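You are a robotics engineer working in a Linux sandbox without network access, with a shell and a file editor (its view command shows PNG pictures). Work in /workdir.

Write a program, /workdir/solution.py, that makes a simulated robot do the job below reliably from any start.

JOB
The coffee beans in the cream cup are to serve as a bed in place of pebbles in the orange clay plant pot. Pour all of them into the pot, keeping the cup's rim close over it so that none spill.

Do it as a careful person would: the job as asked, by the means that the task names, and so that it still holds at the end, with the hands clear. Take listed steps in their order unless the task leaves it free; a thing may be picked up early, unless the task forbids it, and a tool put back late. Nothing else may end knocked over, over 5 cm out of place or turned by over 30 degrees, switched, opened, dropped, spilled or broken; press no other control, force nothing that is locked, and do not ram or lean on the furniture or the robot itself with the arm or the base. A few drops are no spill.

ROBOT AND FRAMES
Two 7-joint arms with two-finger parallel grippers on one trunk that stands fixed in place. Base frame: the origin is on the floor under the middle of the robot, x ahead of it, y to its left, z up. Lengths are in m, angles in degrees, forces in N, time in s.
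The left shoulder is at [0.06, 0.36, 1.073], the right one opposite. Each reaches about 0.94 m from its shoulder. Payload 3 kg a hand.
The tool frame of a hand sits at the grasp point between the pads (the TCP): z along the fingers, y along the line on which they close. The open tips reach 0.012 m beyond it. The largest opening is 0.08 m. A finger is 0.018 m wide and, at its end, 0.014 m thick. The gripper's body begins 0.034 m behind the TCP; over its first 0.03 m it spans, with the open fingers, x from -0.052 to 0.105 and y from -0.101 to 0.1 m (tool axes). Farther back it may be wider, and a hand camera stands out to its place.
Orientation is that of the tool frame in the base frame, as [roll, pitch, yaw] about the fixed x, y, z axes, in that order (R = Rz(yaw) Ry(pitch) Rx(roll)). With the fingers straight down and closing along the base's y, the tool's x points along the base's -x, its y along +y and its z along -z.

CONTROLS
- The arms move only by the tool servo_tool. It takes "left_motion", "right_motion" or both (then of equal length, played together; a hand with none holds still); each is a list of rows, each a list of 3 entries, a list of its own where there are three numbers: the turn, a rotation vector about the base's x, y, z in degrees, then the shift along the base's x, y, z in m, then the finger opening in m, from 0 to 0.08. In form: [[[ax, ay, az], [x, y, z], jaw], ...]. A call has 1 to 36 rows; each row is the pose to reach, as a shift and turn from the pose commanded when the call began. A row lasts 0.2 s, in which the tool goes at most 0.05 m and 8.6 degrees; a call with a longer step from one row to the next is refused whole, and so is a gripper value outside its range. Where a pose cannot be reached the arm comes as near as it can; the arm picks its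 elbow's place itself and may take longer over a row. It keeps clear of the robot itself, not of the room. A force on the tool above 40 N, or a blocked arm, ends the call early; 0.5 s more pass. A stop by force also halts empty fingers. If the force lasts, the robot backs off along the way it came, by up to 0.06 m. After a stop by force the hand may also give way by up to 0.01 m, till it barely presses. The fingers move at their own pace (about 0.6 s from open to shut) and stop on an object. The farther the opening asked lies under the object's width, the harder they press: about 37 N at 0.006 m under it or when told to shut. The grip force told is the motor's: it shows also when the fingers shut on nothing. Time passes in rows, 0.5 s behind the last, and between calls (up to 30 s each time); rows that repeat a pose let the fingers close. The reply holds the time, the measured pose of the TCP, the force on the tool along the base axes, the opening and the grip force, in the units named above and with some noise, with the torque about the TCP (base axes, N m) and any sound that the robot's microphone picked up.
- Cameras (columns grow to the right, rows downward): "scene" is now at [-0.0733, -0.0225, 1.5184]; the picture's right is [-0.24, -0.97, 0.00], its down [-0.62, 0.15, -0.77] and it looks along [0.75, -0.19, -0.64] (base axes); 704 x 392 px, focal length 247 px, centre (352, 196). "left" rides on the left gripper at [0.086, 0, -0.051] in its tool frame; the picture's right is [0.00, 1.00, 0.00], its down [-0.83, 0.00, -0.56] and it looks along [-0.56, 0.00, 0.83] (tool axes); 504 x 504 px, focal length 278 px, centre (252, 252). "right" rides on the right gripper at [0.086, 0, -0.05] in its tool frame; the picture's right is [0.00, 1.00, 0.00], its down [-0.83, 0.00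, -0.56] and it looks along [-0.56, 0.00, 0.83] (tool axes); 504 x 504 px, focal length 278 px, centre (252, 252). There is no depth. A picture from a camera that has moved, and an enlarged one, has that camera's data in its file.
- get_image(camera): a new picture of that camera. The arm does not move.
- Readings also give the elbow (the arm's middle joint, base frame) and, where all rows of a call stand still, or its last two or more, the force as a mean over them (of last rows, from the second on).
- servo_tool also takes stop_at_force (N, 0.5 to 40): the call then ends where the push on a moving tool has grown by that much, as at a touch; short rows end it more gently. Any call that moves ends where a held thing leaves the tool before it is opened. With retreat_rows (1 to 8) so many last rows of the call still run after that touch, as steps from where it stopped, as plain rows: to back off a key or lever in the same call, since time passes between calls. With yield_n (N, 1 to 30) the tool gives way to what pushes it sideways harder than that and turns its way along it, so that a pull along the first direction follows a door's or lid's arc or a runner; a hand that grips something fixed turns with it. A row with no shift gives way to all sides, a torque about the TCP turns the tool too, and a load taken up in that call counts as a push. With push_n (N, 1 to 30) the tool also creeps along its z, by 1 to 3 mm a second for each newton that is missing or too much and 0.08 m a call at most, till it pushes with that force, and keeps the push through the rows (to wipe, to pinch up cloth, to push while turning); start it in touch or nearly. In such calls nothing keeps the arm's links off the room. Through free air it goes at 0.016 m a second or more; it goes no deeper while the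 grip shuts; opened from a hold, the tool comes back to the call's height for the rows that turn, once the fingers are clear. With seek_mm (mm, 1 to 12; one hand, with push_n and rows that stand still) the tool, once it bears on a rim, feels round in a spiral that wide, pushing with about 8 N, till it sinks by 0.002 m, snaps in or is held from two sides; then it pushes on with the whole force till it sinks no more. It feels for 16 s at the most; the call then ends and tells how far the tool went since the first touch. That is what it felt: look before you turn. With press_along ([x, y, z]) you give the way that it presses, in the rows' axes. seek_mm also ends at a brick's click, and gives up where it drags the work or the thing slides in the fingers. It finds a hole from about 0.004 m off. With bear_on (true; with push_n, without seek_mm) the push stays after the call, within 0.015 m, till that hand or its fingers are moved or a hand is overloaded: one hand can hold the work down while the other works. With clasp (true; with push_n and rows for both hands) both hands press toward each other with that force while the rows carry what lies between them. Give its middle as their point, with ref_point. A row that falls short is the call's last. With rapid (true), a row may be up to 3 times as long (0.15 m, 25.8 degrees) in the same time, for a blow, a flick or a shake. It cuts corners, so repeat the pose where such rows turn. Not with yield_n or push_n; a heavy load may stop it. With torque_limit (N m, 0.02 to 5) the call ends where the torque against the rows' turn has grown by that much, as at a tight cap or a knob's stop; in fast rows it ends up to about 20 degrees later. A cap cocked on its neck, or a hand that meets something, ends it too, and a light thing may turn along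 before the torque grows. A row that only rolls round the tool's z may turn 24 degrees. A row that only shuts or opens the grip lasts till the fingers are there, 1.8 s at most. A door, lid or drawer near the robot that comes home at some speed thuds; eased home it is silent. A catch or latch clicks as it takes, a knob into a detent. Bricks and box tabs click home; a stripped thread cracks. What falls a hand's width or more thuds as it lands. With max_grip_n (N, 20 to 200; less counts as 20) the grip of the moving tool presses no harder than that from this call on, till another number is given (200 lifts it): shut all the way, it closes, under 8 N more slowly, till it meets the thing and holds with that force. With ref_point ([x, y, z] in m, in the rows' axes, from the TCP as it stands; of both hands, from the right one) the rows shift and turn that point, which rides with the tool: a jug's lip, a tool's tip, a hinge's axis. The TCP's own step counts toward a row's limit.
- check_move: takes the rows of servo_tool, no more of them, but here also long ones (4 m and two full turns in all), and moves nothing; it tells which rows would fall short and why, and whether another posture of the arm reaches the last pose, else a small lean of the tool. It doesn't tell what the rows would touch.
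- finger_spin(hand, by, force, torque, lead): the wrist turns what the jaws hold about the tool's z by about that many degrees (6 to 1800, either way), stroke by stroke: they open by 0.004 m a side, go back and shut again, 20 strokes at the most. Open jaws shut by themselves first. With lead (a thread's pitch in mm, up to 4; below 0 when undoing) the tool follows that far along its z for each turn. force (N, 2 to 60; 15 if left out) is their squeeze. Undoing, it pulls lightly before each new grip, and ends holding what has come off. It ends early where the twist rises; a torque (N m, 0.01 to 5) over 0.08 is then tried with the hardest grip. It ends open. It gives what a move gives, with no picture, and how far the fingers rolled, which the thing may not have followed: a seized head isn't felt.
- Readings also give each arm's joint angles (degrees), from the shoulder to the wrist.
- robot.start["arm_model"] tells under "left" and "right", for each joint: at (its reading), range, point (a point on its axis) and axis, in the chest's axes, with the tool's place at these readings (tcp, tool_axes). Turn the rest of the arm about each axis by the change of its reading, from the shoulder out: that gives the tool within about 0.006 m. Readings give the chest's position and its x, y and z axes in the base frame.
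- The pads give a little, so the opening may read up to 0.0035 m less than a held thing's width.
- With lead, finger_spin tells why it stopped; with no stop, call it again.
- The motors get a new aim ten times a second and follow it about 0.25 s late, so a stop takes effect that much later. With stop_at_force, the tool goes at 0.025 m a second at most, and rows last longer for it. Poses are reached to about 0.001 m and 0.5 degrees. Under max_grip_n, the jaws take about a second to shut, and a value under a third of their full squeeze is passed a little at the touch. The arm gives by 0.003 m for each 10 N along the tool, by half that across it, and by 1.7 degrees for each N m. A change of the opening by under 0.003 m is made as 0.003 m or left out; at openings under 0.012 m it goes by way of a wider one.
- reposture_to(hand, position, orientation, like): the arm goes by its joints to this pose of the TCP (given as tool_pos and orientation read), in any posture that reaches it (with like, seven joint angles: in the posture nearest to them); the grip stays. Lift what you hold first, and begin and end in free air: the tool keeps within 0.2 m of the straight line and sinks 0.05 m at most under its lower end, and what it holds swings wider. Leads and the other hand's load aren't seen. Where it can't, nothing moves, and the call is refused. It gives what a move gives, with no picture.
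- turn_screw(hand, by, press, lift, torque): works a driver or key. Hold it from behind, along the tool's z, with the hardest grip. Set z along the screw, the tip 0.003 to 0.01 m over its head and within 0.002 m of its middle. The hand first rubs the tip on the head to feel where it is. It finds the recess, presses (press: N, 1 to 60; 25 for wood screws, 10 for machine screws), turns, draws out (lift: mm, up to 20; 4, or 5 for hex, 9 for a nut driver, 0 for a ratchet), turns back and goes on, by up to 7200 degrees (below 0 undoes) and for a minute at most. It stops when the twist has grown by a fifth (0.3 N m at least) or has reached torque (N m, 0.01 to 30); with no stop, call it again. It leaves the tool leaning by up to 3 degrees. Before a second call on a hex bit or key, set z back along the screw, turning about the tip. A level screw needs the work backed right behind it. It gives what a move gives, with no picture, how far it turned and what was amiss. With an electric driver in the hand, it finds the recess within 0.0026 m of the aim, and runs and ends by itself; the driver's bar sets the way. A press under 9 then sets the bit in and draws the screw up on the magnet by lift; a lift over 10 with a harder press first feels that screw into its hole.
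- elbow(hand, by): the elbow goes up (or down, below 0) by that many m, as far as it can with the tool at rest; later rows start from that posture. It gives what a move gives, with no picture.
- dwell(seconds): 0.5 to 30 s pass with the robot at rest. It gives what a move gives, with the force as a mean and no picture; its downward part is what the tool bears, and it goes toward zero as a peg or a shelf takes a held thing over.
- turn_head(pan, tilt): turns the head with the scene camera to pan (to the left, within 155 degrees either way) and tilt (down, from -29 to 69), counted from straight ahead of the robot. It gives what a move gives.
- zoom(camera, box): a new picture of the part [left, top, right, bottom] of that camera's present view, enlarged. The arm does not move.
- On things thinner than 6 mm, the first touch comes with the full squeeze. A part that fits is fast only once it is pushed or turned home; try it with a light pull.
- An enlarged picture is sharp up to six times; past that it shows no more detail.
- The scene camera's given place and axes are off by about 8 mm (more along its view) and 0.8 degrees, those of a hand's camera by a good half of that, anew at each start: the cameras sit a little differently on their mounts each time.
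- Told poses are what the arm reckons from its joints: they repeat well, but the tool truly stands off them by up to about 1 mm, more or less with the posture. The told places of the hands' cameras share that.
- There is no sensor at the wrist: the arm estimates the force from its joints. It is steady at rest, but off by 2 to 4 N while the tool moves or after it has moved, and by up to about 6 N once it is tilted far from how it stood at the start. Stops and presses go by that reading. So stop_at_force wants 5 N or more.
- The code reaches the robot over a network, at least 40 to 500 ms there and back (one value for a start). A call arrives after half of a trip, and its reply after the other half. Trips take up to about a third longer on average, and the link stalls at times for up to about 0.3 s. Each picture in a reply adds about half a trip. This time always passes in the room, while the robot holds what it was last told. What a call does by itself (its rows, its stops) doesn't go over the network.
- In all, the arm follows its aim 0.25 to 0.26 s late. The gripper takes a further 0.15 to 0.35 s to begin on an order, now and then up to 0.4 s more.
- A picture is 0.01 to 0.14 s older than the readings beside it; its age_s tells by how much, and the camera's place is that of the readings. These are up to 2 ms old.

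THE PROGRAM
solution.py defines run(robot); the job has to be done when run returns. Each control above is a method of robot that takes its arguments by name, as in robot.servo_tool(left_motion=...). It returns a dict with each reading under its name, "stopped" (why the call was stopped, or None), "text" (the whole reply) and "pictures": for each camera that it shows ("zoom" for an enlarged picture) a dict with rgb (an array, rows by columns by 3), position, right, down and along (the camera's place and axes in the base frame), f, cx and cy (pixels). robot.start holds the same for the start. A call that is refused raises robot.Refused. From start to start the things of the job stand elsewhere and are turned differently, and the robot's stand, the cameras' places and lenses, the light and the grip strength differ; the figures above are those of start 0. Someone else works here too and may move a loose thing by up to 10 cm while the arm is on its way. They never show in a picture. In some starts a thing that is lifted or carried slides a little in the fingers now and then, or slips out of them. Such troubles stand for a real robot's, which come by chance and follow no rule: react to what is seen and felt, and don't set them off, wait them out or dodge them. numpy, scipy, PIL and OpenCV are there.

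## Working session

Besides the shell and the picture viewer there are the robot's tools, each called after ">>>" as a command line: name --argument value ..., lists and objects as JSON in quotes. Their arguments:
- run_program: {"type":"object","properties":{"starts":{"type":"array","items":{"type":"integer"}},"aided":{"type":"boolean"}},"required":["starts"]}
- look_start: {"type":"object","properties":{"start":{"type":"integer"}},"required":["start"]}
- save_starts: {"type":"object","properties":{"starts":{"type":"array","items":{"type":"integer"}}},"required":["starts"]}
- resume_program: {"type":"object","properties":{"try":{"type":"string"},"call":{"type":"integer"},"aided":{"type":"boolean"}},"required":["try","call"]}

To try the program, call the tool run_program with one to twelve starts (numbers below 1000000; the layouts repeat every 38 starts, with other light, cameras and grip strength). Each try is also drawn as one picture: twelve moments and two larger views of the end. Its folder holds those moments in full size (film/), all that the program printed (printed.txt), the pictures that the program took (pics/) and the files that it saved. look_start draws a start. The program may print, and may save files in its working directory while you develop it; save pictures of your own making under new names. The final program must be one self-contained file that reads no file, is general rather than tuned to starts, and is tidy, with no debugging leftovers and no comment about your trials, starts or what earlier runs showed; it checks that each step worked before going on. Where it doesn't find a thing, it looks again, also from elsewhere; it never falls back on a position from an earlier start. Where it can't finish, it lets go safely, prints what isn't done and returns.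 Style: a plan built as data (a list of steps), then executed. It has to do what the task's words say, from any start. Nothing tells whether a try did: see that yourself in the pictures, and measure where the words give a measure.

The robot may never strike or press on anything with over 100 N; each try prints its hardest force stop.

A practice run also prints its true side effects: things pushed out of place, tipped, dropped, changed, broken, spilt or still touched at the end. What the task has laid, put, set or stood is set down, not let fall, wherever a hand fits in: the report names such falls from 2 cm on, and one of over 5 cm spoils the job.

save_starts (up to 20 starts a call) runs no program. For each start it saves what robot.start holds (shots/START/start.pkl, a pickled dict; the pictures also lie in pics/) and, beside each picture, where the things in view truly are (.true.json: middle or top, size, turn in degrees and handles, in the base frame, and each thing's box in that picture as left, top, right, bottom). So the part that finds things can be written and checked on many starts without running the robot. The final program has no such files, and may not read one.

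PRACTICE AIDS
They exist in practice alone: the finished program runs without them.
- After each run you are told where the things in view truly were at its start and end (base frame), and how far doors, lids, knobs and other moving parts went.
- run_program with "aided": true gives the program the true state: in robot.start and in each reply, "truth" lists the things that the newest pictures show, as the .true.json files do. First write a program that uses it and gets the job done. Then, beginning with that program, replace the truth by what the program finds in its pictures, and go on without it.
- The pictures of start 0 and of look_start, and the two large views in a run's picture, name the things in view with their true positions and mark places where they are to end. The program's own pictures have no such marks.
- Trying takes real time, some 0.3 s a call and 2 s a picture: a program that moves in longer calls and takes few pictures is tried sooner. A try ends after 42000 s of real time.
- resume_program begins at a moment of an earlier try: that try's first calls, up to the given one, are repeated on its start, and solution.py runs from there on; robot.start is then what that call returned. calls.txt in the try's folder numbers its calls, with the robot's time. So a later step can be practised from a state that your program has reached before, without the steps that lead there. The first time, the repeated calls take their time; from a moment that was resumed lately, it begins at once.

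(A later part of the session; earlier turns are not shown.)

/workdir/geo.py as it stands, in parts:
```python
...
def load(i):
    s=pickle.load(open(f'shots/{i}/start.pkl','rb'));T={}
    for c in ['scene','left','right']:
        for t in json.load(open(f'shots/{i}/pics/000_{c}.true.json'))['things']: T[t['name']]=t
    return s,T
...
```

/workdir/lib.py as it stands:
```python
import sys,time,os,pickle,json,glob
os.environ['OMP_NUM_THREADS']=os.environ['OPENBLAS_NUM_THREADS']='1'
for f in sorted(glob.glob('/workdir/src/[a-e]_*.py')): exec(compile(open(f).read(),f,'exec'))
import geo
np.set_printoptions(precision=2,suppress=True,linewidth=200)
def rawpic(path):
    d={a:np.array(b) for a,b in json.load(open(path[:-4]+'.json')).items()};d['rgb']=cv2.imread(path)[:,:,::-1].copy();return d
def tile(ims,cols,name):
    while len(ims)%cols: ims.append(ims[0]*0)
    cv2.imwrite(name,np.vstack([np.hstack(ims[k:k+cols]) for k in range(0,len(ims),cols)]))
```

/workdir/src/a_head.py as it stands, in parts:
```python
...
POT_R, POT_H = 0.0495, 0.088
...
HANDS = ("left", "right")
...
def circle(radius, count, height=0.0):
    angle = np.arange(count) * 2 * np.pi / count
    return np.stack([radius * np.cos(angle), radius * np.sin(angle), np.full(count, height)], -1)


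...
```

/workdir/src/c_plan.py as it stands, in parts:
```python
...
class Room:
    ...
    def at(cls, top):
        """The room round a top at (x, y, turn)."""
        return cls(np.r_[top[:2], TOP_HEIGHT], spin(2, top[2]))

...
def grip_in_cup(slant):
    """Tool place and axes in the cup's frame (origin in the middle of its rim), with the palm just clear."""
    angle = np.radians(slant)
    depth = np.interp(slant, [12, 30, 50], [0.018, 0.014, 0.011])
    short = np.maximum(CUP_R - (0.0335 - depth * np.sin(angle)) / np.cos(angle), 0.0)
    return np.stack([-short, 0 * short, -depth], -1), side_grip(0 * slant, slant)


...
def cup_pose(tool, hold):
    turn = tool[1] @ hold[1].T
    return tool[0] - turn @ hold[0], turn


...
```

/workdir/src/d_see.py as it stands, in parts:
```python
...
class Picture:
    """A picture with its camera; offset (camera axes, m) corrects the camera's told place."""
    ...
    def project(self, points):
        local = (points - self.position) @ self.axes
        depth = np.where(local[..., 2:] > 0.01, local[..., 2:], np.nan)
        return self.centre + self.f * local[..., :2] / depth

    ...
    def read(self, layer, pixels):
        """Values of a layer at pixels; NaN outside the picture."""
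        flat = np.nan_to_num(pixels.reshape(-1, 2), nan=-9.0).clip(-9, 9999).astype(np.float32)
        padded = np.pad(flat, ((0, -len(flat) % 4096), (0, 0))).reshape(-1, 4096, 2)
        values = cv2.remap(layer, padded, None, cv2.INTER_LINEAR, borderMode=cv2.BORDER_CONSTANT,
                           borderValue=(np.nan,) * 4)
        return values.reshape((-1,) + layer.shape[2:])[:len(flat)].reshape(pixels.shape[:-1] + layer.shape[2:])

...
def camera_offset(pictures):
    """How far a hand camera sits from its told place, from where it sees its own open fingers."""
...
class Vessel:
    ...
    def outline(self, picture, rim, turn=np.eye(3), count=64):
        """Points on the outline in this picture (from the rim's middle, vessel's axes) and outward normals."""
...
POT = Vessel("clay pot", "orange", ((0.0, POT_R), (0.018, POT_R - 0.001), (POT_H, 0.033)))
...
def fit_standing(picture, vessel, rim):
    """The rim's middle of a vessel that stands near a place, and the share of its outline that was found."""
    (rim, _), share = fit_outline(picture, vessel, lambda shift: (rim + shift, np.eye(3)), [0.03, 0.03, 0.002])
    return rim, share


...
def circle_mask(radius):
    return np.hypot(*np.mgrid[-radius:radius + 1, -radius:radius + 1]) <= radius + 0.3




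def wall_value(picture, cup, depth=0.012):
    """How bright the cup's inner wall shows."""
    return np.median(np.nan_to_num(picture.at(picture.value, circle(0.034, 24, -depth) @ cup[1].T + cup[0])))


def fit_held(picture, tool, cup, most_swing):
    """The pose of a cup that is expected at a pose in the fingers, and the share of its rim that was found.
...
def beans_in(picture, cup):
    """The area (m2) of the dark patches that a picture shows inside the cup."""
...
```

View /workdir/v/a.png

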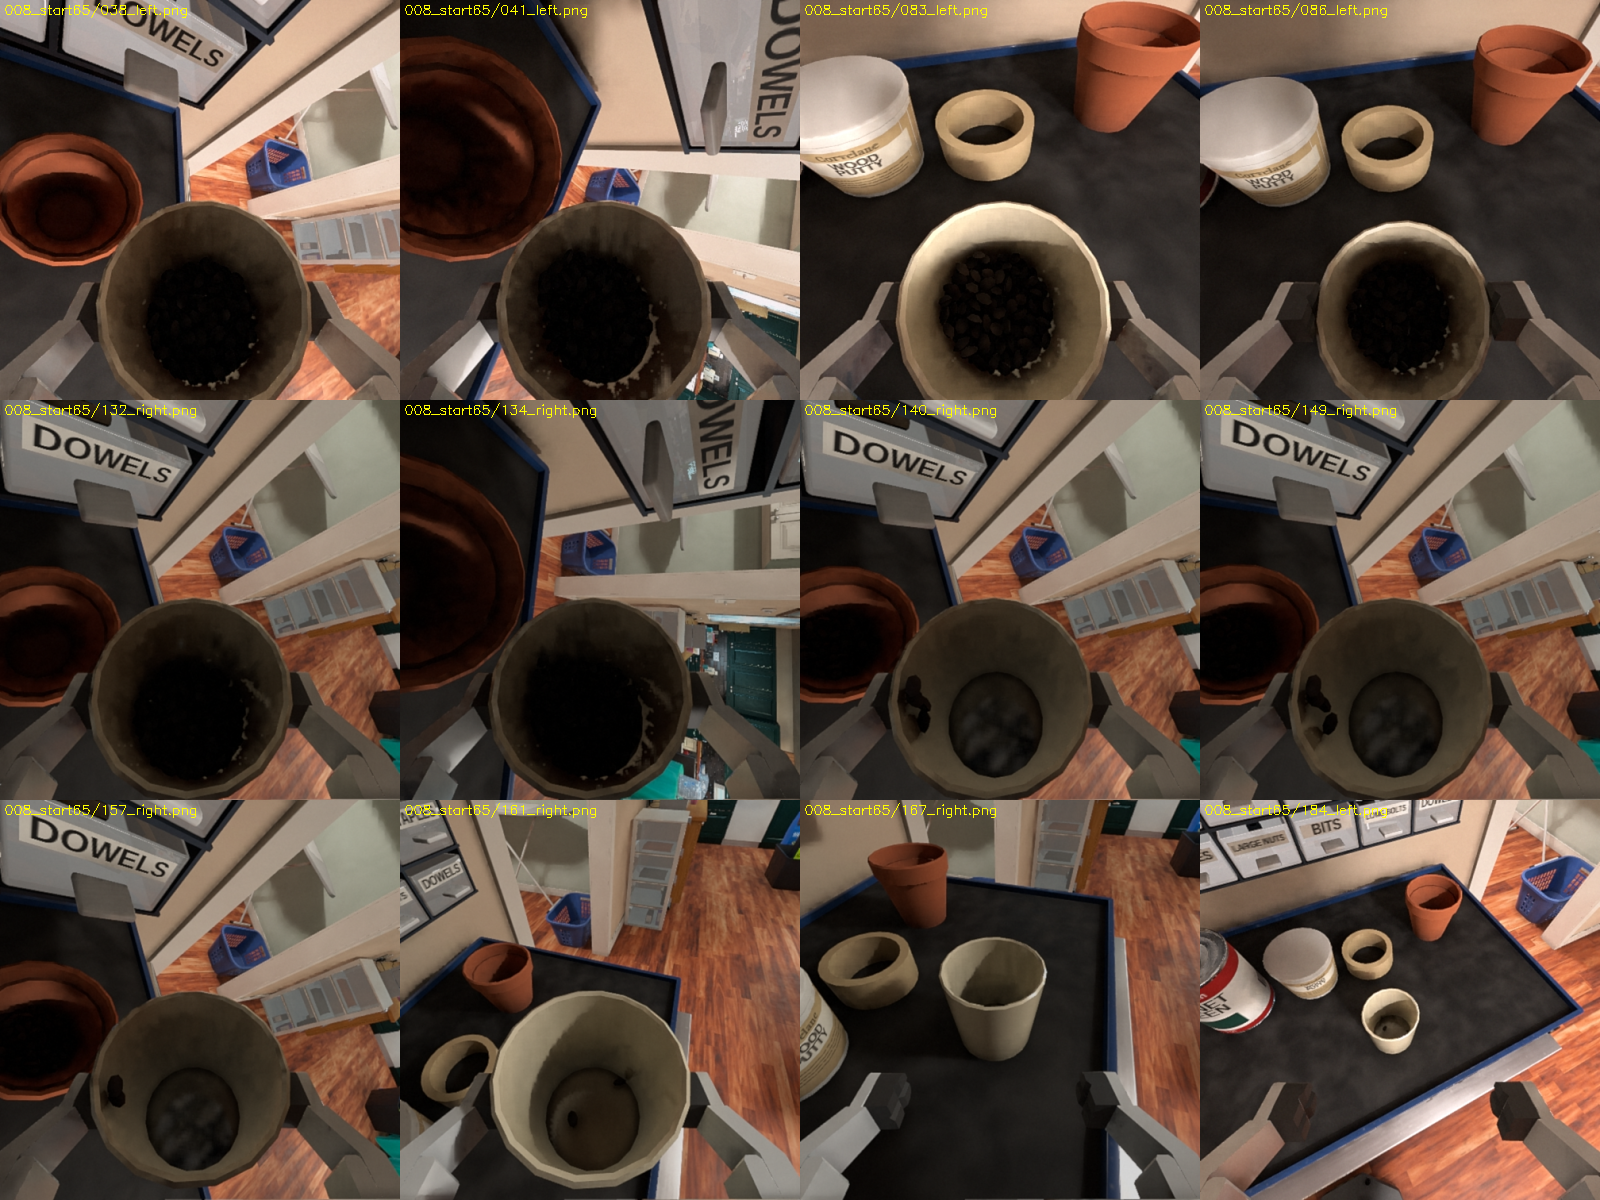

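```bash
cd /workdir; for s in 007_start41 007_start40 007_start43 008_start44 008_start49 008_start54 008_start59; do echo == $s; cat runs/$s/printed.txt; grep -v "plan_entry\|search\|plan_grip" runs/$s/notes.txt | awk '/^grip the cup/{p=1} /^take the hand|^find the tool/{p=0} p' | sed 's/array//; s/   */ /g' | cut -c1-130 | grep -v "^[a-z]" | awk '{ if ($1=="mv") printf "[%s %s %s] ", $2, $(NF-1), $NF; else print }'; done
```

```text
== 007_start41
Could not lift the cup: stopped in row 5 (right hand): the held thing left the tool; the commanded pose is now the measured one.
Done: the beans are in the pot and the cup stands empty.
 fit_held (([13.6, 0.1, -1.8]), 2, 0.77)
[35.2 0.0735 37.1]  fit_held (([13.7, -0.1, -1.5]), 2, 0.74)
[36.9 the commande] [41.5 0.0799 0.0]  fit_held (([14.4, 0.2, -1.1]), 2, 0.79)
[78.6 0.0739 36.7]  fit_held (([14.4, -0. , -0.7]), 2, 0.78)
[80.7 0.0739 37.0]  fit_held (([14.4, -0.2, -1. ]), 2, 0.77)
 plan_pour ([8.044, 35.554, -19.982, 28.279, -76.226, -5.943, 0.0, -0.001, 0.002, 0.002, 0.0, 0.003], 0.17, 0.95)
[88.4 0.0739 37.3]  fit_held (([14.6, 0.2, -1. ]), 2, 0.85)
[92.5 0.0732 34.8]  fit_held (([15.4, 1. , -0.6]), 3, 0.81)
 fit_standing ('clay pot', ([0.602 , 0.1996, 1.0493]), 0.9)
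[95.4 0.0732 34.6]  fit_held (([15.7, 0.5, -1.3]), 6, 0.86)
 fit_standing ('clay pot', ([0.5958, 0.2015, 1.0481]), 0.32)
[102.6 0.0732 34.8] [104.2 0.0732 34.8] [113.7 0.0732 34.7]  fit_held (([16.7, 0.6, -0.5]), 0, 0.78)
 beans_in 0
[121.2 0.0732 34.9]  fit_held (([15.3, 0.5, -0.1]), 0, 0.89)
 plan_spot [0.0055 0.0014 0. ]
[123.5 0.0732 35.2]  fit_held (([15.1, 0.2, -0.2]), 0, 0.88)
[124.8 0.0732 34.3] [125.8 0.0732 34.7] [130.1 0.0799 0.0]  fit_standing ('cream cup', ([ 0.8117, -0.0031, 1.0406]), 1.0)
== 007_start40
Done: the beans are in the pot and the cup stands empty.
 fit_held (([15.2, 0.4, -0.8]), 1, 0.8)
[37.5 0.074 22.1]  fit_held (([15.4, 0.3, -0.5]), 1, 0.8)
[39.7 0.074 22.4]  fit_held (([15.1, 0.5, -0.5]), 2, 0.83)
 plan_pour ([-53.894, 29.637, -21.403, 18.325, -4.102, -13.005, -0.0, 0.001, 0.0, 0.001, 0.0, 0.001], 0.16, 0.94)
[49.1 0.0733 21.3]  fit_held (([15.9, 0.4, -0.5]), 3, 0.81)
[51.8 0.0733 20.5]  fit_held (([15.6, 1.5, 0.4]), 1, 0.86)
 fit_standing ('clay pot', ([0.6593, 0.1489, 1.0466]), 0.85)
[54.9 0.0733 20.9]  fit_held (([16.5, 0.6, -0.8]), 5, 0.75)
 fit_standing ('clay pot', ([0.6558, 0.154 , 1.046 ]), 0.58)
[62.0 0.0733 20.5] [63.6 0.0733 20.6] [73.3 0.0733 20.6]  fit_held (([16.6, 1.1, 0.4]), 2, 0.89)
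 beans_in 0
[79.5 0.0733 20.5]  fit_held (([15.9, 0.7, 1. ]), 2, 0.88)
 plan_spot [-0.0001 0.0009 -0. ]
[81.9 0.0733 19.9]  fit_held (([16.2, -0. , -1.1]), 3, 0.8)
[83.3 0.0733 20.4] [84.4 0.0733 20.5] [88.8 0.0799 0.1]  fit_standing ('cream cup', ([ 0.8119, -0.1079, 1.0398]), 0.74)
== 007_start43
Done: the beans are in the pot and the cup stands empty.
 fit_held (([15.2, 0.6, -0.7]), 2, 0.81)
[40.8 0.0738 35.3]  fit_held (([15.1, 0.5, -0.5]), 2, 0.82)
[43.2 0.0738 35.7]  fit_held (([14.8, 0.6, -0.6]), 4, 0.79)
 plan_pour ([-11.3, 28.035, 22.753, 40.458, 40.335, 52.507, -0.002, 0.0, 0.003, 0.009, 0.0, 0.008], 0.37, 0.88)
[50.9 0.0738 36.6]  fit_held (([15. , 0.5, -0.8]), 2, 0.8)
[53.3 0.0738 36.3]  fit_held (([14.3, 0.3, -0.7]), 3, 0.76)
 fit_standing ('clay pot', ([ 0.5311, -0.3793, 1.0487]), 0.79)
[56.1 0.0738 36.1]  fit_held (([10.6, -1.7, 1. ]), 9, 0.8)
 fit_standing ('clay pot', ([ 0.5365, -0.3822, 1.0482]), 0.51)
[63.1 0.0735 34.3] [64.7 0.0735 34.2] [74.2 0.0735 34.2]  fit_held (([15.8, 0.6, 1.2]), 2, 0.83)
 beans_in 0
[78.4 0.0735 34.3]  fit_held (([16. , 0.6, 0.8]), 2, 0.81)
 plan_spot [0.0007 0.001 0. ]
[81.0 0.0735 34.3]  fit_held (([16.3, 0.3, 2.3]), 0, 0.85)
[82.2 0.0728 32.7] [83.2 0.0728 32.1] [87.3 0.0801 0.1]  fit_standing ('cream cup', ([ 0.658 , -0.6489, 1.0412]), 1.0)
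== 008_start44
Done: the beans are in the pot and the cup stands empty.
 fit_held (([14.5, 0.3, -0.7]), 1, 0.78)
[40.6 0.0734 37.6]  fit_held (([14.4, 0.1, -0. ]), 0, 0.73)
[43.6 0.0734 38.4]  fit_held (([13.9, 0. , -0.1]), 1, 0.74)
 plan_pour ([-49.498, 35.284, -13.957, 22.381, 39.787, 15.976, 0.001, 0.002, 0.006, 0.005, 0.0, 0.0], 0.27, 0.91)
[51.6 0.0734 37.8]  fit_held (([14. , 0.7, -1.1]), 1, 0.81)
[54.5 0.0734 38.1]  fit_held (([12.4, 2.3, 2.1]), 0, 0.83)
 fit_standing ('clay pot', ([ 0.6891, -0.0768, 1.0466]), 0.82)
[57.7 0.0734 37.8]  fit_held (([16.2, 0.8, -0.4]), 0, 0.8)
 fit_standing ('clay pot', ([ 0.6932, -0.081 , 1.0456]), 0.55)
[64.8 0.0734 37.9] [66.5 0.0734 37.6] [76.2 0.0731 37.0]  fit_held (([16.6, 0.7, -0. ]), 0, 0.8)
 beans_in 0
[82.5 0.0731 36.6]  fit_held (([16.1, -0.2, -0.4]), 3, 0.75)
 plan_spot [-0.0002 0.0001 0. ]
[85.1 0.0731 37.2]  fit_held (([14.9, 0.3, 0. ]), 3, 0.74)
[87.0 0.0731 36.7] [91.5 0.08 0.2]  fit_standing ('cream cup', ([ 0.9102, -0.0027, 1.0414]), 1.0)
== 008_start49
Done: the beans are in the pot and the cup stands empty.
 fit_held (([15.7, -0.3, -0.1]), 1, 0.64)
[54.7 0.0745 30.1]  fit_held (([15.5, -0.7, -0.3]), 1, 0.64)
[57.6 0.0745 29.9]  fit_held (([15.8, -0.7, 0.2]), 0, 0.62)
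 plan_pour ([75.0, 29.904, 22.813, 17.388, 44.411, 56.217, -0.002, -0.0, 0.002, 0.003, 0.001, 0.025], 0.4, 0.97)
[63.1 0.0745 30.2]  fit_held (([15.6, -0.8, -0.2]), 1, 0.62)
[67.1 0.0745 30.3]  fit_held (([16.2, -0.8, 1. ]), 0, 0.61)
 fit_standing ('clay pot', ([0.647 , 0.0495, 1.0467]), 0.68)
[69.9 0.0745 29.8]  fit_held (([16.5, -0.8, -0. ]), 0, 0.64)
 fit_standing ('clay pot', ([0.6569, 0.0499, 1.0459]), 0.36)
[76.7 0.0745 29.8] [78.3 0.0745 29.9] [87.8 0.0745 30.0]  fit_held (([16.1, -0.7, 0.2]), 0, 0.61)
 beans_in 0
[92.0 0.0745 30.1]  fit_held (([15.7, -0.5, 0.6]), 0, 0.62)
 plan_spot [0.0005 0.0001 0. ]
[94.6 0.0745 29.8]  fit_held (([15.5, -0.9, 0.4]), 0, 0.64)
[96.4 0.0745 30.4] [100.4 0.0799 0.0]  fit_standing ('cream cup', ([0.8263, 0.0966, 1.0391]), 1.0)
== 008_start54
Done: the beans are in the pot and the cup stands empty.
 fit_held (([15.6, -0.3, -1.6]), 1, 0.74)
[57.8 0.0733 39.7]  fit_held (([14.9, -0.1, -0.6]), 1, 0.86)
[61.5 0.073 39.3]  fit_held (([16.2, -0.3, -1.5]), 1, 0.84)
 plan_pour ([-21.313, 25.303, 72.629, 22.425, 26.008, 6.158, -0.012, -0.016, 0.008, 0.01, 0.018, 0.06], 3.52, 0.35)
[67.3 0.073 39.3]  fit_held (([15.2, 0.7, -0.1]), 2, 0.7)
[70.2 0.073 39.3]  fit_held (([16.5, -1.1, -1.4]), 0, 0.76)
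 fit_standing ('clay pot', ([0.8466, 0.153 , 1.0467]), 0.54)
[73.5 0.073 39.9]  fit_held (([14.2, -1.1, 2.1]), 0, 0.65)
 fit_standing ('clay pot', ([0.8473, 0.1496, 1.047 ]), 0.37)
[80.7 0.073 38.9] [82.5 0.073 39.2] [92.3 0.073 39.0]  fit_held (([16.1, -0.2, -0.8]), 0, 0.78)
 beans_in 94
[95.7 0.073 39.7]  fit_held (([16.4, -0.3, -1.4]), 0, 0.8)
 fit_standing ('clay pot', ([0.8472, 0.1497, 1.0469]), 0.4)
[102.9 0.073 39.0] [105.5 0.073 39.0] [115.5 0.073 39.4]  fit_held (([16.3, -0.7, -1.5]), 0, 0.77)
 beans_in 15
[120.1 0.073 39.0]  fit_held (([16.6, -0.3, -1. ]), 1, 0.83)
 plan_spot [-0.0003 -0.0003 0. ]
[123.6 0.073 39.6]  fit_held (([16. , 0.3, -1. ]), 1, 0.86)
[126.3 0.073 39.4] [130.9 0.0802 0.1]  fit_standing ('cream cup', ([ 0.7552, -0.0545, 1.0418]), 0.94)
== 008_start59
Done: the beans are in the pot and the cup stands empty.
 fit_held (([16.7, 0.3, 0.5]), 1, 0.87)
[38.8 0.0742 42.1]  fit_held (([16.8, 0.1, -0.1]), 3, 0.84)
[41.9 0.0742 42.6]  fit_held (([16.4, 0.5, 1.7]), 0, 0.89)
 plan_pour ([44.593, 36.577, 22.645, 27.39, 91.569, 20.374, 0.001, 0.003, 0.0, 0.006, 0.0, 0.002], 0.33, 0.93)
[50.0 0.0742 41.5]  fit_held (([16. , -0.2, 0.4]), 2, 0.82)
[54.3 0.0742 42.1]  fit_held (([17.3, -0.7, 2. ]), 0, 0.73)
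 fit_standing ('clay pot', ([0.5776, 0.008 , 1.0487]), 0.76)
[59.0 0.0742 42.5]  fit_held (([17.4, -0.6, 1. ]), 0, 0.78)
 fit_standing ('clay pot', ([0.5777, 0.0074, 1.0486]), 0.86)
[66.1 0.0742 41.3] [67.8 0.0742 41.4] [77.5 0.0742 42.1]  fit_held (([18.5, -0.7, 1.3]), 0, 0.84)
 beans_in 0
[85.3 0.0738 40.5]  fit_held (([21. , 0.5, -1.7]), 4, 0.73)
 plan_spot [0.0003 0.0005 0. ]
[88.2 0.0738 40.2]  fit_held (([19.8, -0.4, -1.9]), 6, 0.81)
[90.0 0.0738 40.2] [95.3 0.0799 0.0]  fit_standing ('cream cup', ([0.8796, 0.0561, 1.0407]), 1.0)
```

```bash
cd /workdir; cat showlog.py; for s in runs/006_*; do echo == $s; head -c 600 $s/printed.txt; done
```

```text
from lib import *
s,L=pickle.load(open(sys.argv[1]+'/log.pkl','rb'));ims=[]
for e in L:
    if e['cam']=='scene' or (len(sys.argv)>2 and e['tag'] not in sys.argv[2:]):continue
    im=cv2.resize(e['pic']['rgb'][:,:,::-1],(340,340),interpolation=cv2.INTER_AREA);cv2.putText(im,e['tag'],(4,18),0,.6,(0,255,255),2);ims.append(im)
tile(ims,5,'v/a.png')
== runs/006_start39
== runs/006_start40
== runs/006_start41
== runs/006_start42
== runs/006_start43
== runs/006_start46
== runs/006_start47
== runs/006_start48
== runs/006_start51
== runs/006_start69
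```

```bash
cd /workdir; cat > crop.py <<'E'
import sys,cv2,numpy as np
ims=[]
for f in sys.argv[2:]:
    im=cv2.imread(f)[230:504,90:410].astype('f4');im=(255*np.clip(im/np.percentile(im[60:220,80:240],97),0,1.)**0.7).astype('u1')
    im=cv2.resize(im,None,fx=1.3,fy=1.3,interpolation=cv2.INTER_CUBIC);cv2.putText(im,f.split('start')[-1].replace('/pics/',' '),(3,14),0,.5,(0,255,255),1);ims.append(im)
c=int(sys.argv[1])
while len(ims)%c:ims.append(ims[0]*0)
cv2.imwrite('v/a.png',np.vstack([np.hstack(ims[k:k+c]) for k in range(0,len(ims),c)]))
E
P=runs/008_start65/pics; ls runs/008_start54/pics/*png | tail -9; python crop.py 4 $P/140_right.png $P/143_right.png $P/149_right.png $P/151_right.png $P/157_right.png $P/161_right.png $P/163_right.png $(ls runs/008_start54/pics/*png | tail -6 | head -5)
```

```text
runs/008_start54/pics/035_right.png
runs/008_start54/pics/037_right.png
runs/008_start54/pics/040_right.png
runs/008_start54/pics/047_right.png
runs/008_start54/pics/050_right.png
runs/008_start54/pics/057_right.png
runs/008_start54/pics/060_right.png
runs/008_start54/pics/062_right.png
runs/008_start54/pics/067_right.png
```

View /workdir/v/a.png

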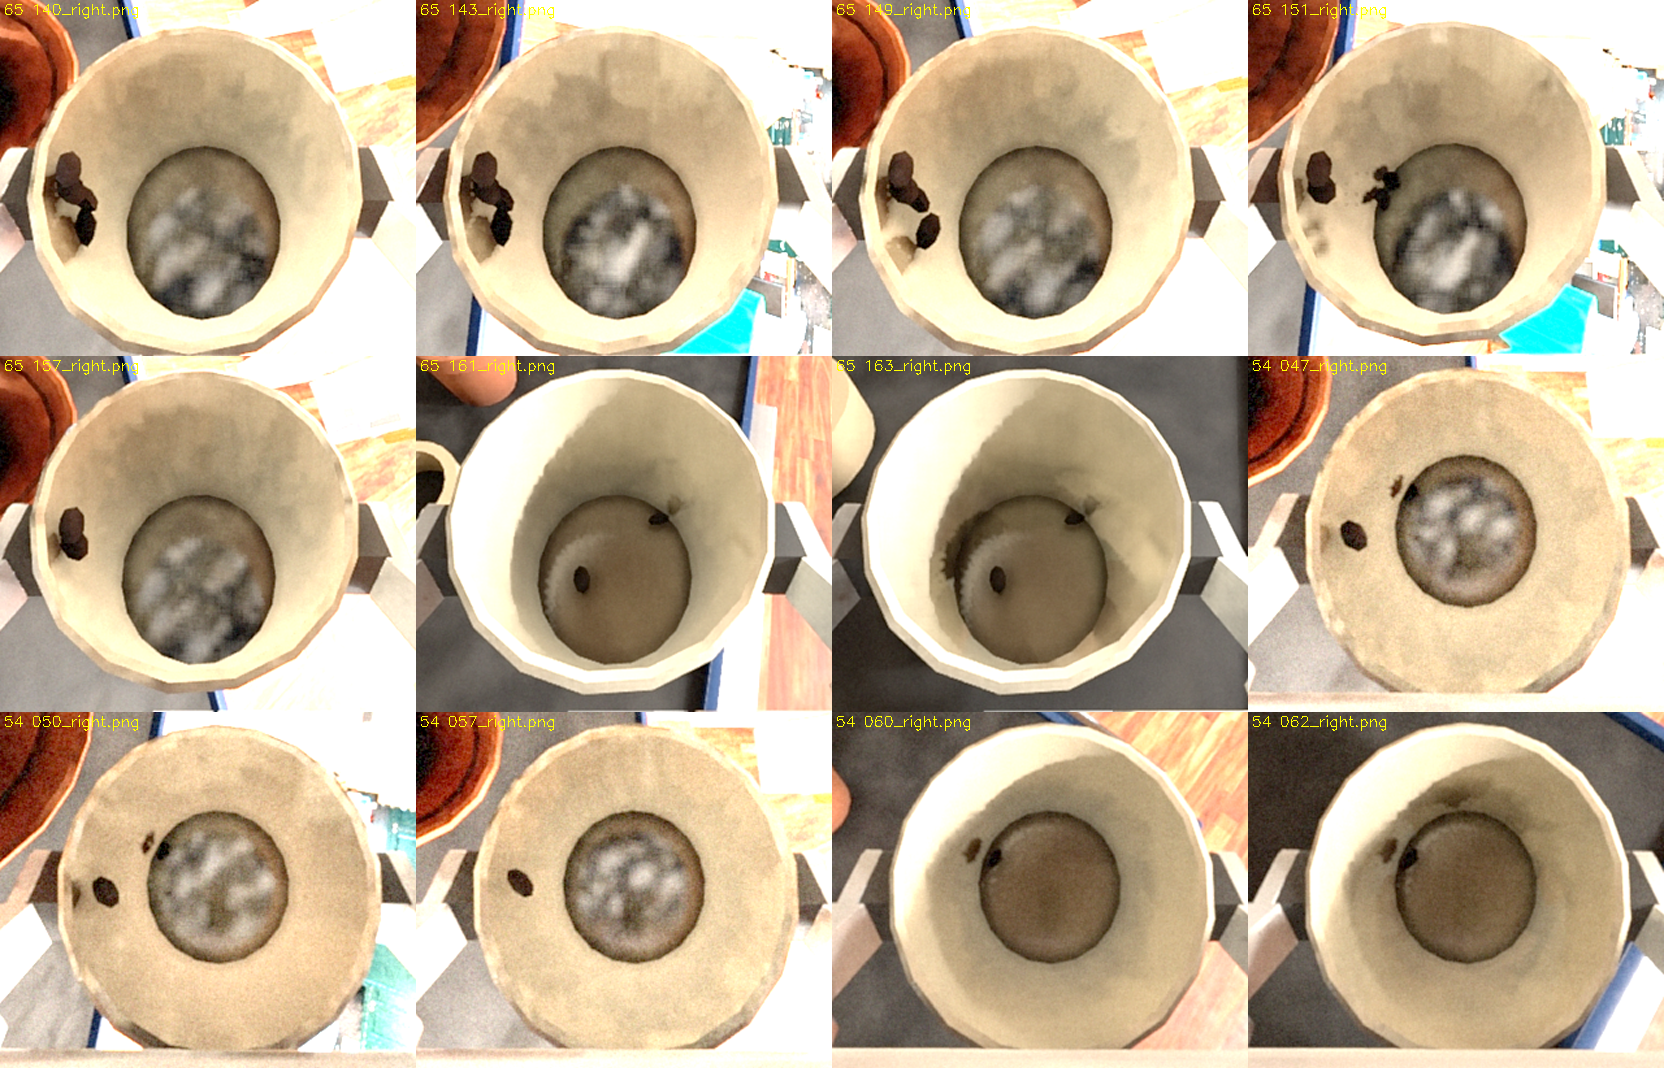

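```bash
cd /workdir; cat > t_brink.py <<'E'
from lib import *
ims=[]
for run,n,cam,pot in [('008_start55',n,'left',[0.9045,0.0207,1.048]) for n in (37,40,93,95,246,248)]+[('008_start65',38,'left',[0.8617,0.0567,1.048]),('008_start65',41,'left',[0.8617,0.0567,1.048])]:
    off=camera_offset([Picture(rawpic(f'runs/{run}/pics/000_{cam}.png'))])[0]
    d=rawpic(f'runs/{run}/pics/{n:03d}_{cam}.png');p=Picture(d,off)
    im=(255*(d['rgb'][:,:,::-1]/255.)**0.65).astype('u1').copy()
    for px in p.project(circle(POT_R,60)+pot):
        if np.isfinite(px).all():cv2.circle(im,tuple(px.round().astype(int).tolist()),1,(0,255,0),-1)
    o=POT.outline(p,np.array(pot))
    if o is not None:
      for px in p.project(o[0]+pot):cv2.circle(im,tuple(px.round().astype(int).tolist()),1,(255,255,0),-1)
    ims.append(cv2.resize(im,(400,400),interpolation=cv2.INTER_AREA));print(run,n,off*1e3,p.position)
tile(ims,4,'v/a.png')
E
timeout 100 python t_brink.py
```

```text
008_start55 37 [ 0.19 -2.5   3.25] [0.88 0.02 1.22]
008_start55 40 [ 0.19 -2.5   3.25] [0.9  0.06 1.15]
008_start55 93 [ 0.19 -2.5   3.25] [0.88 0.03 1.23]
008_start55 95 [ 0.19 -2.5   3.25] [0.89 0.07 1.17]
008_start55 246 [ 0.19 -2.5   3.25] [0.87 0.01 1.23]
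008_start55 248 [ 0.19 -2.5   3.25] [0.91 0.06 1.15]
008_start65 38 [-1.5  -4.19  1.19] [0.82 0.03 1.23]
008_start65 41 [-1.5  -4.19  1.19] [0.8  0.07 1.15]
```

View /workdir/v/a.png

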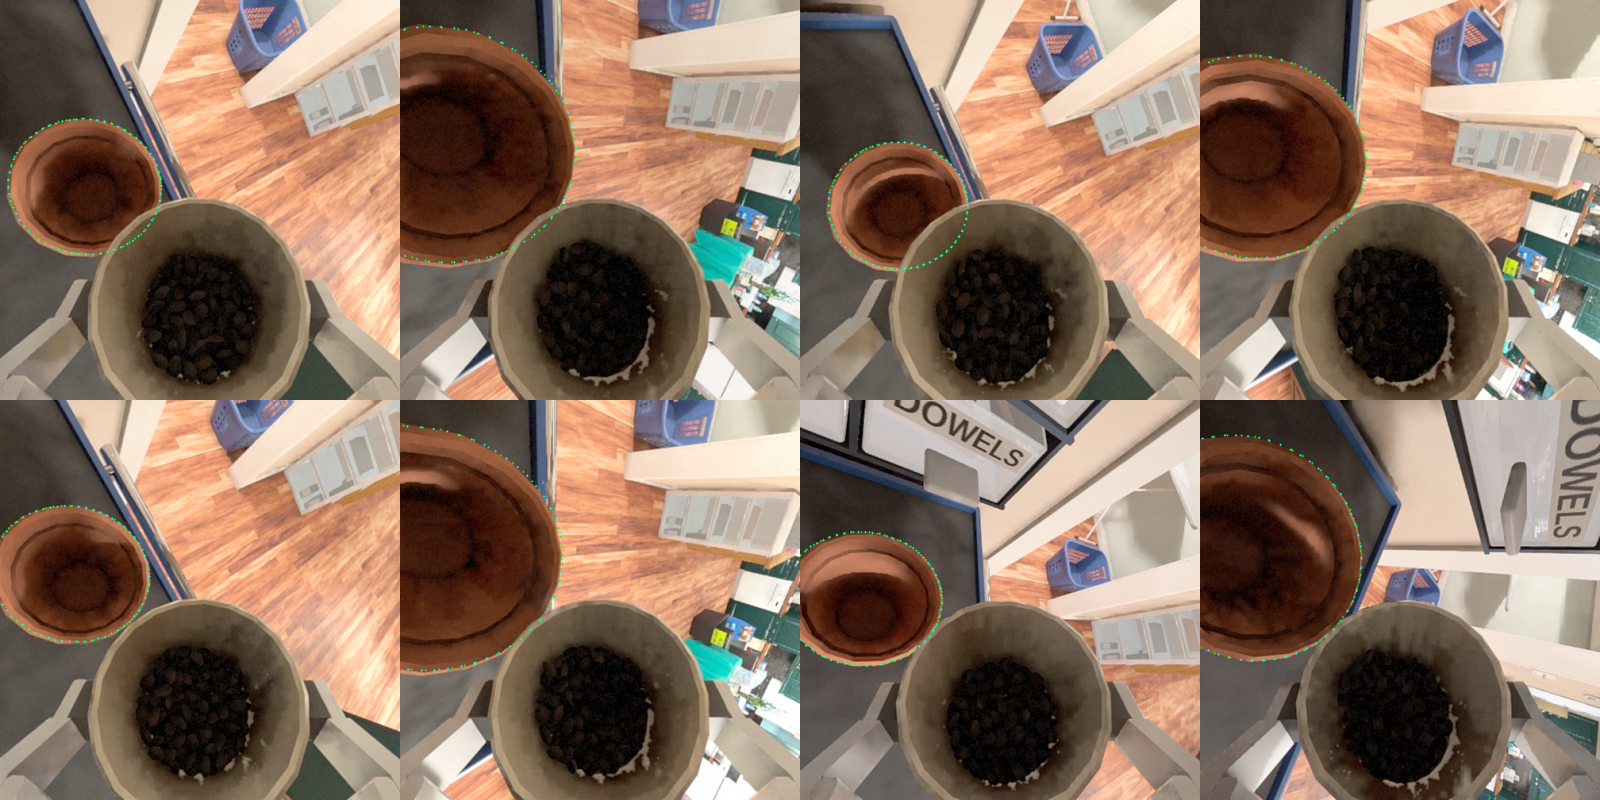

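```bash
cd /workdir; cat > held_set.py <<'E'
from lib import *
import re
M=np.array([[0,-0.83,-0.56],[1,0,0],[0,-0.56,0.83]]);M=Rotation.from_matrix(M).as_matrix()
out=[]
for run in sys.argv[1:]:
    offs={c:camera_offset([Picture(rawpic(f'{run}/pics/000_{c}.png'))])[0] for c in HANDS}
    pots=[np.array(eval(m)) for m in re.findall(r"fit_standing \('clay pot', array\((\[.*?\])\)",open(run+'/notes.txt').read())]
    slant=None
    for f in sorted(glob.glob(run+'/pics/*t.png')):
        cam=f.split('_')[-1][:-4];d=rawpic(f);p=Picture(d,offs[cam])
        R=Rotation.from_matrix(p.axes@M.T).as_matrix();tool=(d['position']-R@[0.086,0,-0.0505],R)
        if abs(R[2,1])<0.03 and tool[0][2]<1.032: slant=np.degrees(np.arcsin(-R[2,2]));hand=cam
        if slant is None or cam!=hand: continue
        exp=cup_pose(tool,grip_in_cup(np.array(slant)));tilt=np.degrees(np.arccos(exp[1][2,2]))
        cup,share=fit_held(p,tool,exp,0)
        if share>0.48 and np.linalg.norm(cup[0]-exp[0])<0.008:
            out.append(dict(f=f,off=offs[cam],tool=tool,cup=cup,tilt=tilt,pot=pots[0],slant=slant))
    print(run,[(o['f'].split('/')[-1][:3],round(o['tilt'])) for o in out if o['f'].startswith(run+'/')],flush=True)
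old=pickle.load(open('held.pkl','rb')) if os.path.exists('held.pkl') else []
names={o['f'] for o in out}
pickle.dump([o for o in old if o['f'] not in names]+out,open('held.pkl','wb'))
E
timeout 560 python held_set.py runs/007_* runs/008_*
```

```text
runs/007_start40 [('029', 0), ('031', 0), ('034', 0), ('037', 0), ('039', 40), ('042', 70), ('049', 40), ('052', 0), ('054', 0)]
runs/007_start41 [('029', 0), ('031', 0), ('067', 0), ('069', 0), ('072', 0), ('075', 1), ('077', 40), ('080', 70), ('087', 40), ('090', 0), ('092', 0)]
runs/007_start43 [('028', 0), ('030', 1), ('032', 0), ('035', 0), ('037', 40), ('040', 70), ('047', 40), ('050', 0), ('052', 0)]
runs/008_start44 [('029', 0), ('031', 0), ('033', 0), ('036', 0), ('038', 40), ('041', 70), ('048', 40), ('051', 0), ('053', 0)]
runs/008_start49 [('028', 0), ('030', 0), ('033', 0), ('036', 0), ('038', 40), ('041', 70), ('048', 40), ('051', 0), ('053', 0)]
runs/008_start54 [('027', 0), ('030', 0), ('032', 0), ('035', 0), ('037', 40), ('040', 70), ('047', 40), ('050', 70), ('057', 40), ('060', 0), ('062', 0)]
runs/008_start55 [('027', 0), ('029', 0), ('032', 1), ('035', 0), ('037', 40), ('040', 70), ('044', 0), ('046', 0), ('084', 0), ('086', 0), ('088', 0), ('091', 0), ('093', 40), ('095', 70), ('099', 0), ('102', 0), ('137', 0), ('139', 0), ('141', 0), ('144', 0), ('146', 40), ('148', 70), ('152', 0), ('154', 0), ('187', 0), ('190', 0), ('192', 1), ('194', 1), ('196', 40), ('198', 70), ('202', 0), ('204', 0), ('237', 0), ('239', 0), ('241', 0), ('244', 1), ('246', 40), ('248', 69), ('254', 40), ('256', 0), ('258', 0)]
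runs/008_start59 [('028', 0), ('031', 0), ('033', 0), ('036', 0), ('038', 40), ('041', 70), ('048', 40), ('051', 0), ('053', 0)]
runs/008_start65 [('028', 0), ('030', 0), ('033', 0), ('036', 1), ('038', 40), ('041', 70), ('045', 0), ('047', 0), ('083', 0), ('123', 0), ('125', 0), ('127', 0), ('130', 0), ('132', 40), ('134', 70), ('140', 40), ('143', 70), ('149', 40), ('151', 70), ('157', 40), ('161', 0), ('163', 0), ('195', 0), ('197', 0), ('227', 0), ('265', 0), ('267', 0), ('299', 0), ('301', 0)]
```

```bash
cd /workdir; cat > t_bean.py <<'E'
from lib import *
S=pickle.load(open('held.pkl','rb'));ims=[]
def beans_in2(picture, cup):
    inside = np.zeros(picture.value.shape, np.uint8)
    mouth = picture.project(circle(0.033, 32) @ cup[1].T + cup[0])
    cv2.fillConvexPoly(inside, np.nan_to_num(mouth).astype(np.int32), 1)
    scale = picture.scale(cup[0] - 0.07 * cup[1][:, 2])
    value=picture.rgb[...,1]+2
    around=cv2.morphologyEx(value,cv2.MORPH_CLOSE,circle_mask(round(0.008*scale)).astype('u1'))
    k=circle_mask(round(0.0018 * scale)).astype('u1')
    ratio=cv2.dilate(value/around,k);ab=cv2.dilate(picture.value/wall_value(picture,cup),k)
    return ratio[inside>0].min(),ab[inside>0].min(),np.where(inside>0,ratio,1)
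poured={}
for o in S:
    run=o['f'].split('/')[1];n=int(o['f'].split('/')[-1][:3])
    first={'007_start40':49,'007_start41':87,'007_start43':47,'008_start44':48,'008_start49':48,'008_start54':47,'008_start55':254,'008_start59':48,'008_start65':140}[run]
    if n<first or o['tilt']>60:continue
    d=rawpic(o['f']);p=Picture(d,o['off']);r,ab,m=beans_in2(p,o['cup'])
    print(run,n,round(o['tilt']),'ratio %.2f abs %.2f wall %d old %d'%(r,ab,wall_value(p,o['cup']),beans_in(p,o['cup'])*1e6))
    im=d['rgb'][240:504,110:390,::-1].astype('f4');im=(255*np.clip(im/wall_value(p,o['cup'])/1.3,0,1)**0.8).astype('u1')
    im=cv2.resize(im,(210,198),interpolation=cv2.INTER_AREA);cv2.putText(im,'%s %d r%.2f'%(run[-2:],n,r),(3,14),0,.5,(255,0,0),2);ims.append(im)
tile(ims,8,'v/a.png')
E
timeout 200 python t_bean.py
```

```text
007_start40 49 40 ratio 0.49 abs 0.28 wall 104 old 0
007_start40 52 0 ratio 0.44 abs 0.26 wall 98 old 0
007_start40 54 0 ratio 0.37 abs 0.24 wall 99 old 0
007_start41 87 40 ratio 0.43 abs 0.35 wall 95 old 0
007_start41 90 0 ratio 0.52 abs 0.30 wall 72 old 0
007_start41 92 0 ratio 0.52 abs 0.27 wall 83 old 0
007_start43 47 40 ratio 0.55 abs 0.27 wall 122 old 0
007_start43 50 0 ratio 0.53 abs 0.33 wall 78 old 0
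007_start43 52 0 ratio 0.37 abs 0.23 wall 90 old 0
008_start44 48 40 ratio 0.57 abs 0.41 wall 96 old 0
008_start44 51 0 ratio 0.67 abs 0.35 wall 73 old 0
008_start44 53 0 ratio 0.43 abs 0.28 wall 66 old 0
008_start49 48 40 ratio 0.44 abs 0.31 wall 111 old 0
008_start49 51 0 ratio 0.37 abs 0.31 wall 49 old 0
008_start49 53 0 ratio 0.33 abs 0.28 wall 61 old 0
008_start54 47 40 ratio 0.11 abs 0.07 wall 61 old 94
008_start54 57 40 ratio 0.17 abs 0.18 wall 58 old 15
008_start54 60 0 ratio 0.15 abs 0.07 wall 100 old 57
008_start54 62 0 ratio 0.12 abs 0.04 wall 94 old 62
008_start55 254 40 ratio 0.46 abs 0.37 wall 75 old 0
008_start55 256 0 ratio 0.45 abs 0.24 wall 134 old 0
008_start55 258 0 ratio 0.34 abs 0.23 wall 142 old 0
008_start59 48 40 ratio 0.58 abs 0.25 wall 76 old 0
008_start59 51 0 ratio 0.54 abs 0.29 wall 65 old 0
008_start59 53 0 ratio 0.14 abs 0.11 wall 75 old 25
008_start65 140 40 ratio 0.09 abs 0.03 wall 51 old 262
008_start65 149 40 ratio 0.10 abs 0.05 wall 52 old 248
008_start65 157 40 ratio 0.11 abs 0.06 wall 53 old 109
008_start65 161 0 ratio 0.17 abs 0.07 wall 89 old 113
008_start65 163 0 ratio 0.17 abs 0.07 wall 104 old 300
008_start65 195 0 ratio 0.18 abs 0.06 wall 108 old 227
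008_start65 197 0 ratio 0.15 abs 0.06 wall 120 old 230
008_start65 227 0 ratio 0.17 abs 0.06 wall 113 old 146
008_start65 265 0 ratio 0.20 abs 0.09 wall 158 old 131
008_start65 267 0 ratio 0.19 abs 0.07 wall 143 old 160
008_start65 299 0 ratio 0.25 abs 0.10 wall 151 old 130
008_start65 301 0 ratio 0.26 abs 0.09 wall 137 old 133
```

View /workdir/v/a.png

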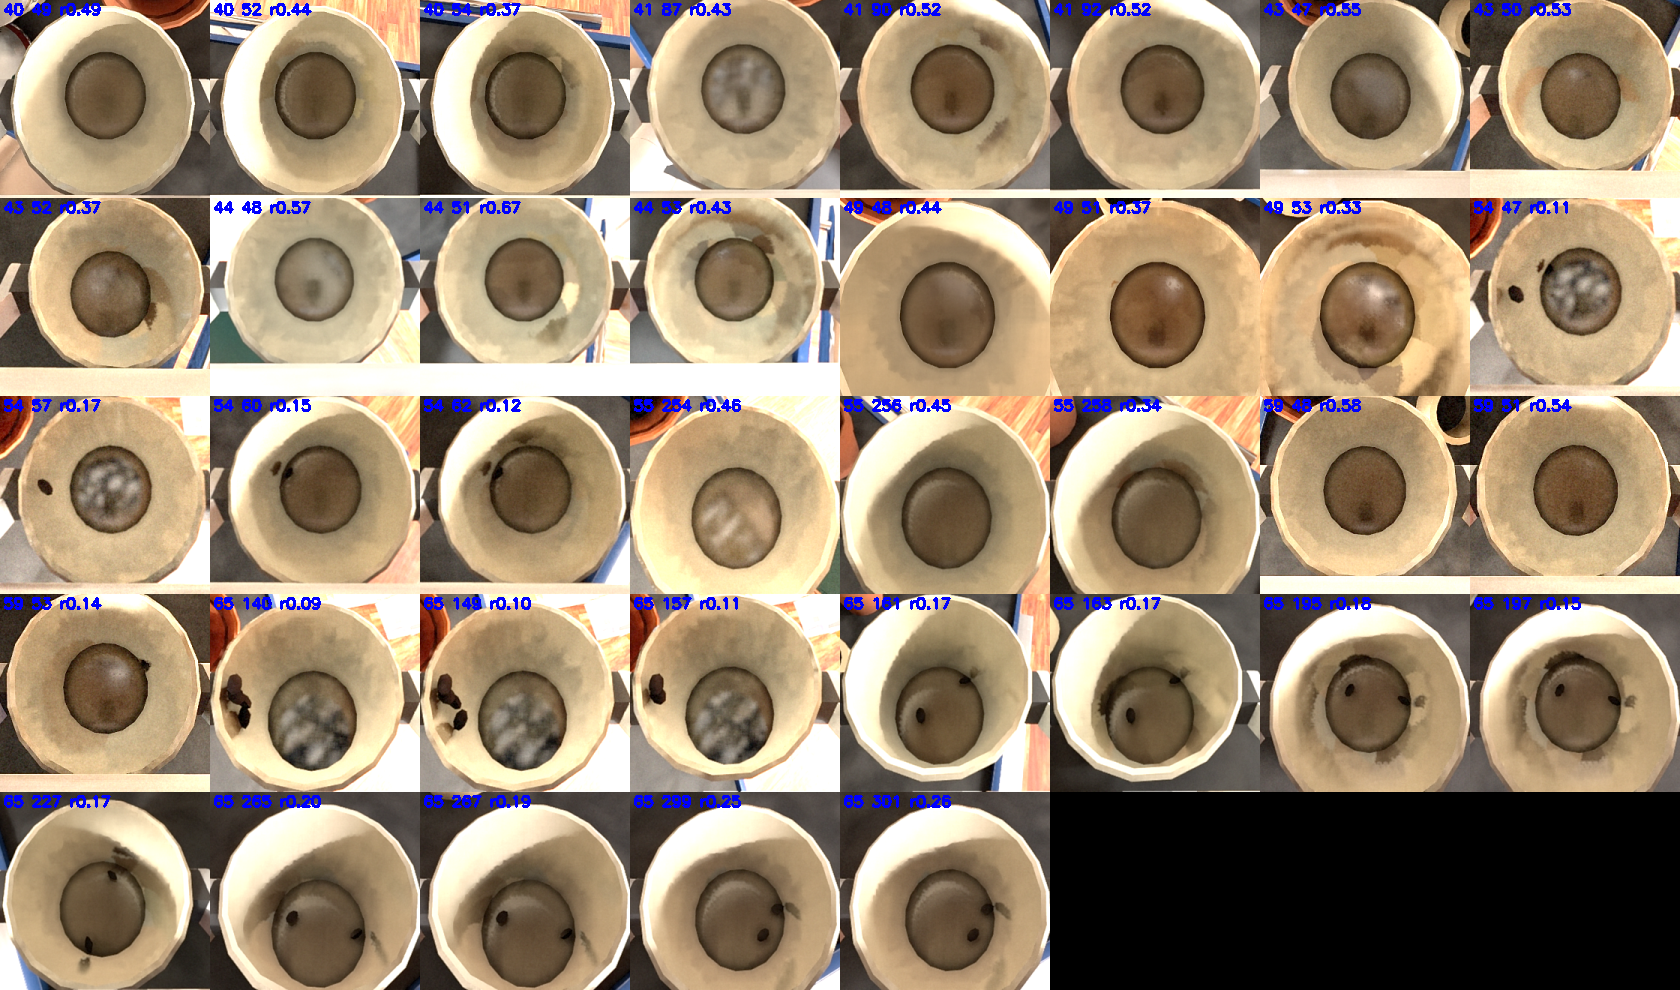

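```bash
cd /workdir; cat > t_brink.py <<'E'
from lib import *
S=pickle.load(open('held.pkl','rb'))
def rim_shows(picture, vessel, rim, slack=0.006):
    ring = circle(vessel.radius, 72)
    inner, outer = (picture.at(picture.orange, rim + ring * (1 + k * slack / vessel.radius)) for k in (-1, 1))
    a, b = (picture.at(picture.log, rim + ring * (1 + k * slack / vessel.radius)) for k in (-1, 1))
    s=inner*np.tanh(np.linalg.norm(a-b,axis=-1)/1.2)
    ok=np.isfinite(s)
    return (s[ok].mean() if ok.any() else 0), np.nanmean(inner),ok.mean()
for o in S:
    if o['tilt']<60:continue
    p=Picture(rawpic(o['f']),o['off'])
    r=rim_shows(p,POT,o['pot'])
    near=[rim_shows(p,POT,o['pot']+d)[0] for d in circle(0.003,8)]
    neg=[max(rim_shows(p,POT,o['pot']+d)[0] for d in circle(R,12)) for R in (0.012,0.02,0.03,0.05)]
    f,sh=fit_standing(p,POT,o['pot'])
    nf=[fit_standing(p,POT,o['pot']+d) for d in circle(0.03,6)]
    print(o['f'][11:],np.array(r),'near %.2f'%min(near),np.array(neg),'| fit',(f-o['pot'])*1e3,'%.2f'%(sh/r[2]),np.array([s for _,s in nf]))
E
timeout 300 python t_brink.py
```

```text
art40/pics/042_right.png [0.58 0.86 0.88] near 0.55 [0.56 0.62 0.57 0.38] | fit [0.75 0.59 1.36] 0.98 [0.25 0.14 0.25 0.14 0.23 0.21]
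art41/pics/080_right.png [0.53 0.83 0.64] near 0.51 [0.62 0.6  0.63 0.45] | fit [ 0.57 -0.71 -0.59] 0.79 [0.21 0.18 0.16 0.19 0.16 0.2 ]
art43/pics/040_right.png [0.57 0.83 1.  ] near 0.57 [0.56 0.57 0.53 0.43] | fit [ 0.11 -0.02  0.26] 0.85 [0.21 0.18 0.24 0.21 0.17 0.19]
art44/pics/041_right.png [0.64 0.82 0.89] near 0.61 [0.59 0.49 0.48 0.43] | fit [ 0.6  -0.55 -0.02] 0.94 [0.14 0.24 0.23 0.27 0.24 0.26]
art49/pics/041_right.png [0.63 0.81 0.58] near 0.56 [0.75 0.55 0.62 0.53] | fit [ 2.43  0.81 -0.35] 0.71 [0.17 0.14 0.24 0.15 0.14 0.12]
art54/pics/040_right.png [0.69 1.   0.56] near 0.67 [0.6  0.51 0.47 0.33] | fit [ 0.66 -3.39  0.31] 0.64 [0.1  0.05 0.08 0.09 0.11 0.11]
art54/pics/050_right.png [0.67 1.   0.56] near 0.66 [0.61 0.49 0.49 0.3 ] | fit [ 0.57 -3.28  0.24] 0.68 [0.09 0.07 0.12 0.1  0.14 0.14]
art55/pics/040_left.png [0.77 0.92 0.68] near 0.67 [0.78 0.49 0.46 0.4 ] | fit [-2.16  1.26  1.3 ] 0.73 [0.18 0.17 0.21 0.12 0.25 0.17]
art55/pics/095_left.png [0.82 1.   0.71] near 0.70 [0.77 0.48 0.42 0.35] | fit [-1.72  1.17  0.96] 0.82 [0.24 0.2  0.2  0.16 0.21 0.19]
art55/pics/148_left.png [0.74 0.88 0.72] near 0.65 [0.78 0.54 0.45 0.41] | fit [-2.16  0.37  0.3 ] 0.76 [0.23 0.19 0.2  0.22 0.2  0.16]
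art55/pics/198_left.png [0.84 1.   0.69] near 0.77 [0.77 0.45 0.48 0.39] | fit [-1.98  1.14  1.28] 0.87 [0.22 0.2  0.18 0.18 0.18 0.2 ]
art55/pics/248_left.png [0.83 1.   0.64] near 0.75 [0.76 0.49 0.42 0.35] | fit [-2.2   1.34  1.25] 0.75 [0.15 0.15 0.12 0.13 0.09 0.18]
art59/pics/041_right.png [0.62 0.85 0.75] near 0.60 [0.62 0.56 0.52 0.49] | fit [ 0.14 -0.6  -0.13] 1.15 [0.19 0.15 0.17 0.25 0.21 0.1 ]
art65/pics/041_left.png [0.71 1.   0.69] near 0.61 [0.68 0.5  0.48 0.41] | fit [ 2.13  0.34 -1.07] 0.92 [0.23 0.1  0.17 0.17 0.16 0.26]
art65/pics/134_right.png [0.71 1.   0.58] near 0.67 [0.65 0.41 0.44 0.31] | fit [ 2.21  0.82 -1.77] 0.73 [0.1  0.06 0.12 0.13 0.09 0.2 ]
art65/pics/143_right.png [0.73 1.   0.58] near 0.68 [0.62 0.42 0.5  0.26] | fit [ 2.3   0.3  -1.84] 0.71 [0.12 0.09 0.11 0.1  0.12 0.17]
art65/pics/151_right.png [0.73 1.   0.58] near 0.68 [0.62 0.43 0.49 0.27] | fit [ 2.42  0.35 -1.76] 0.68 [0.1  0.13 0.11 0.06 0.1  0.12]
```

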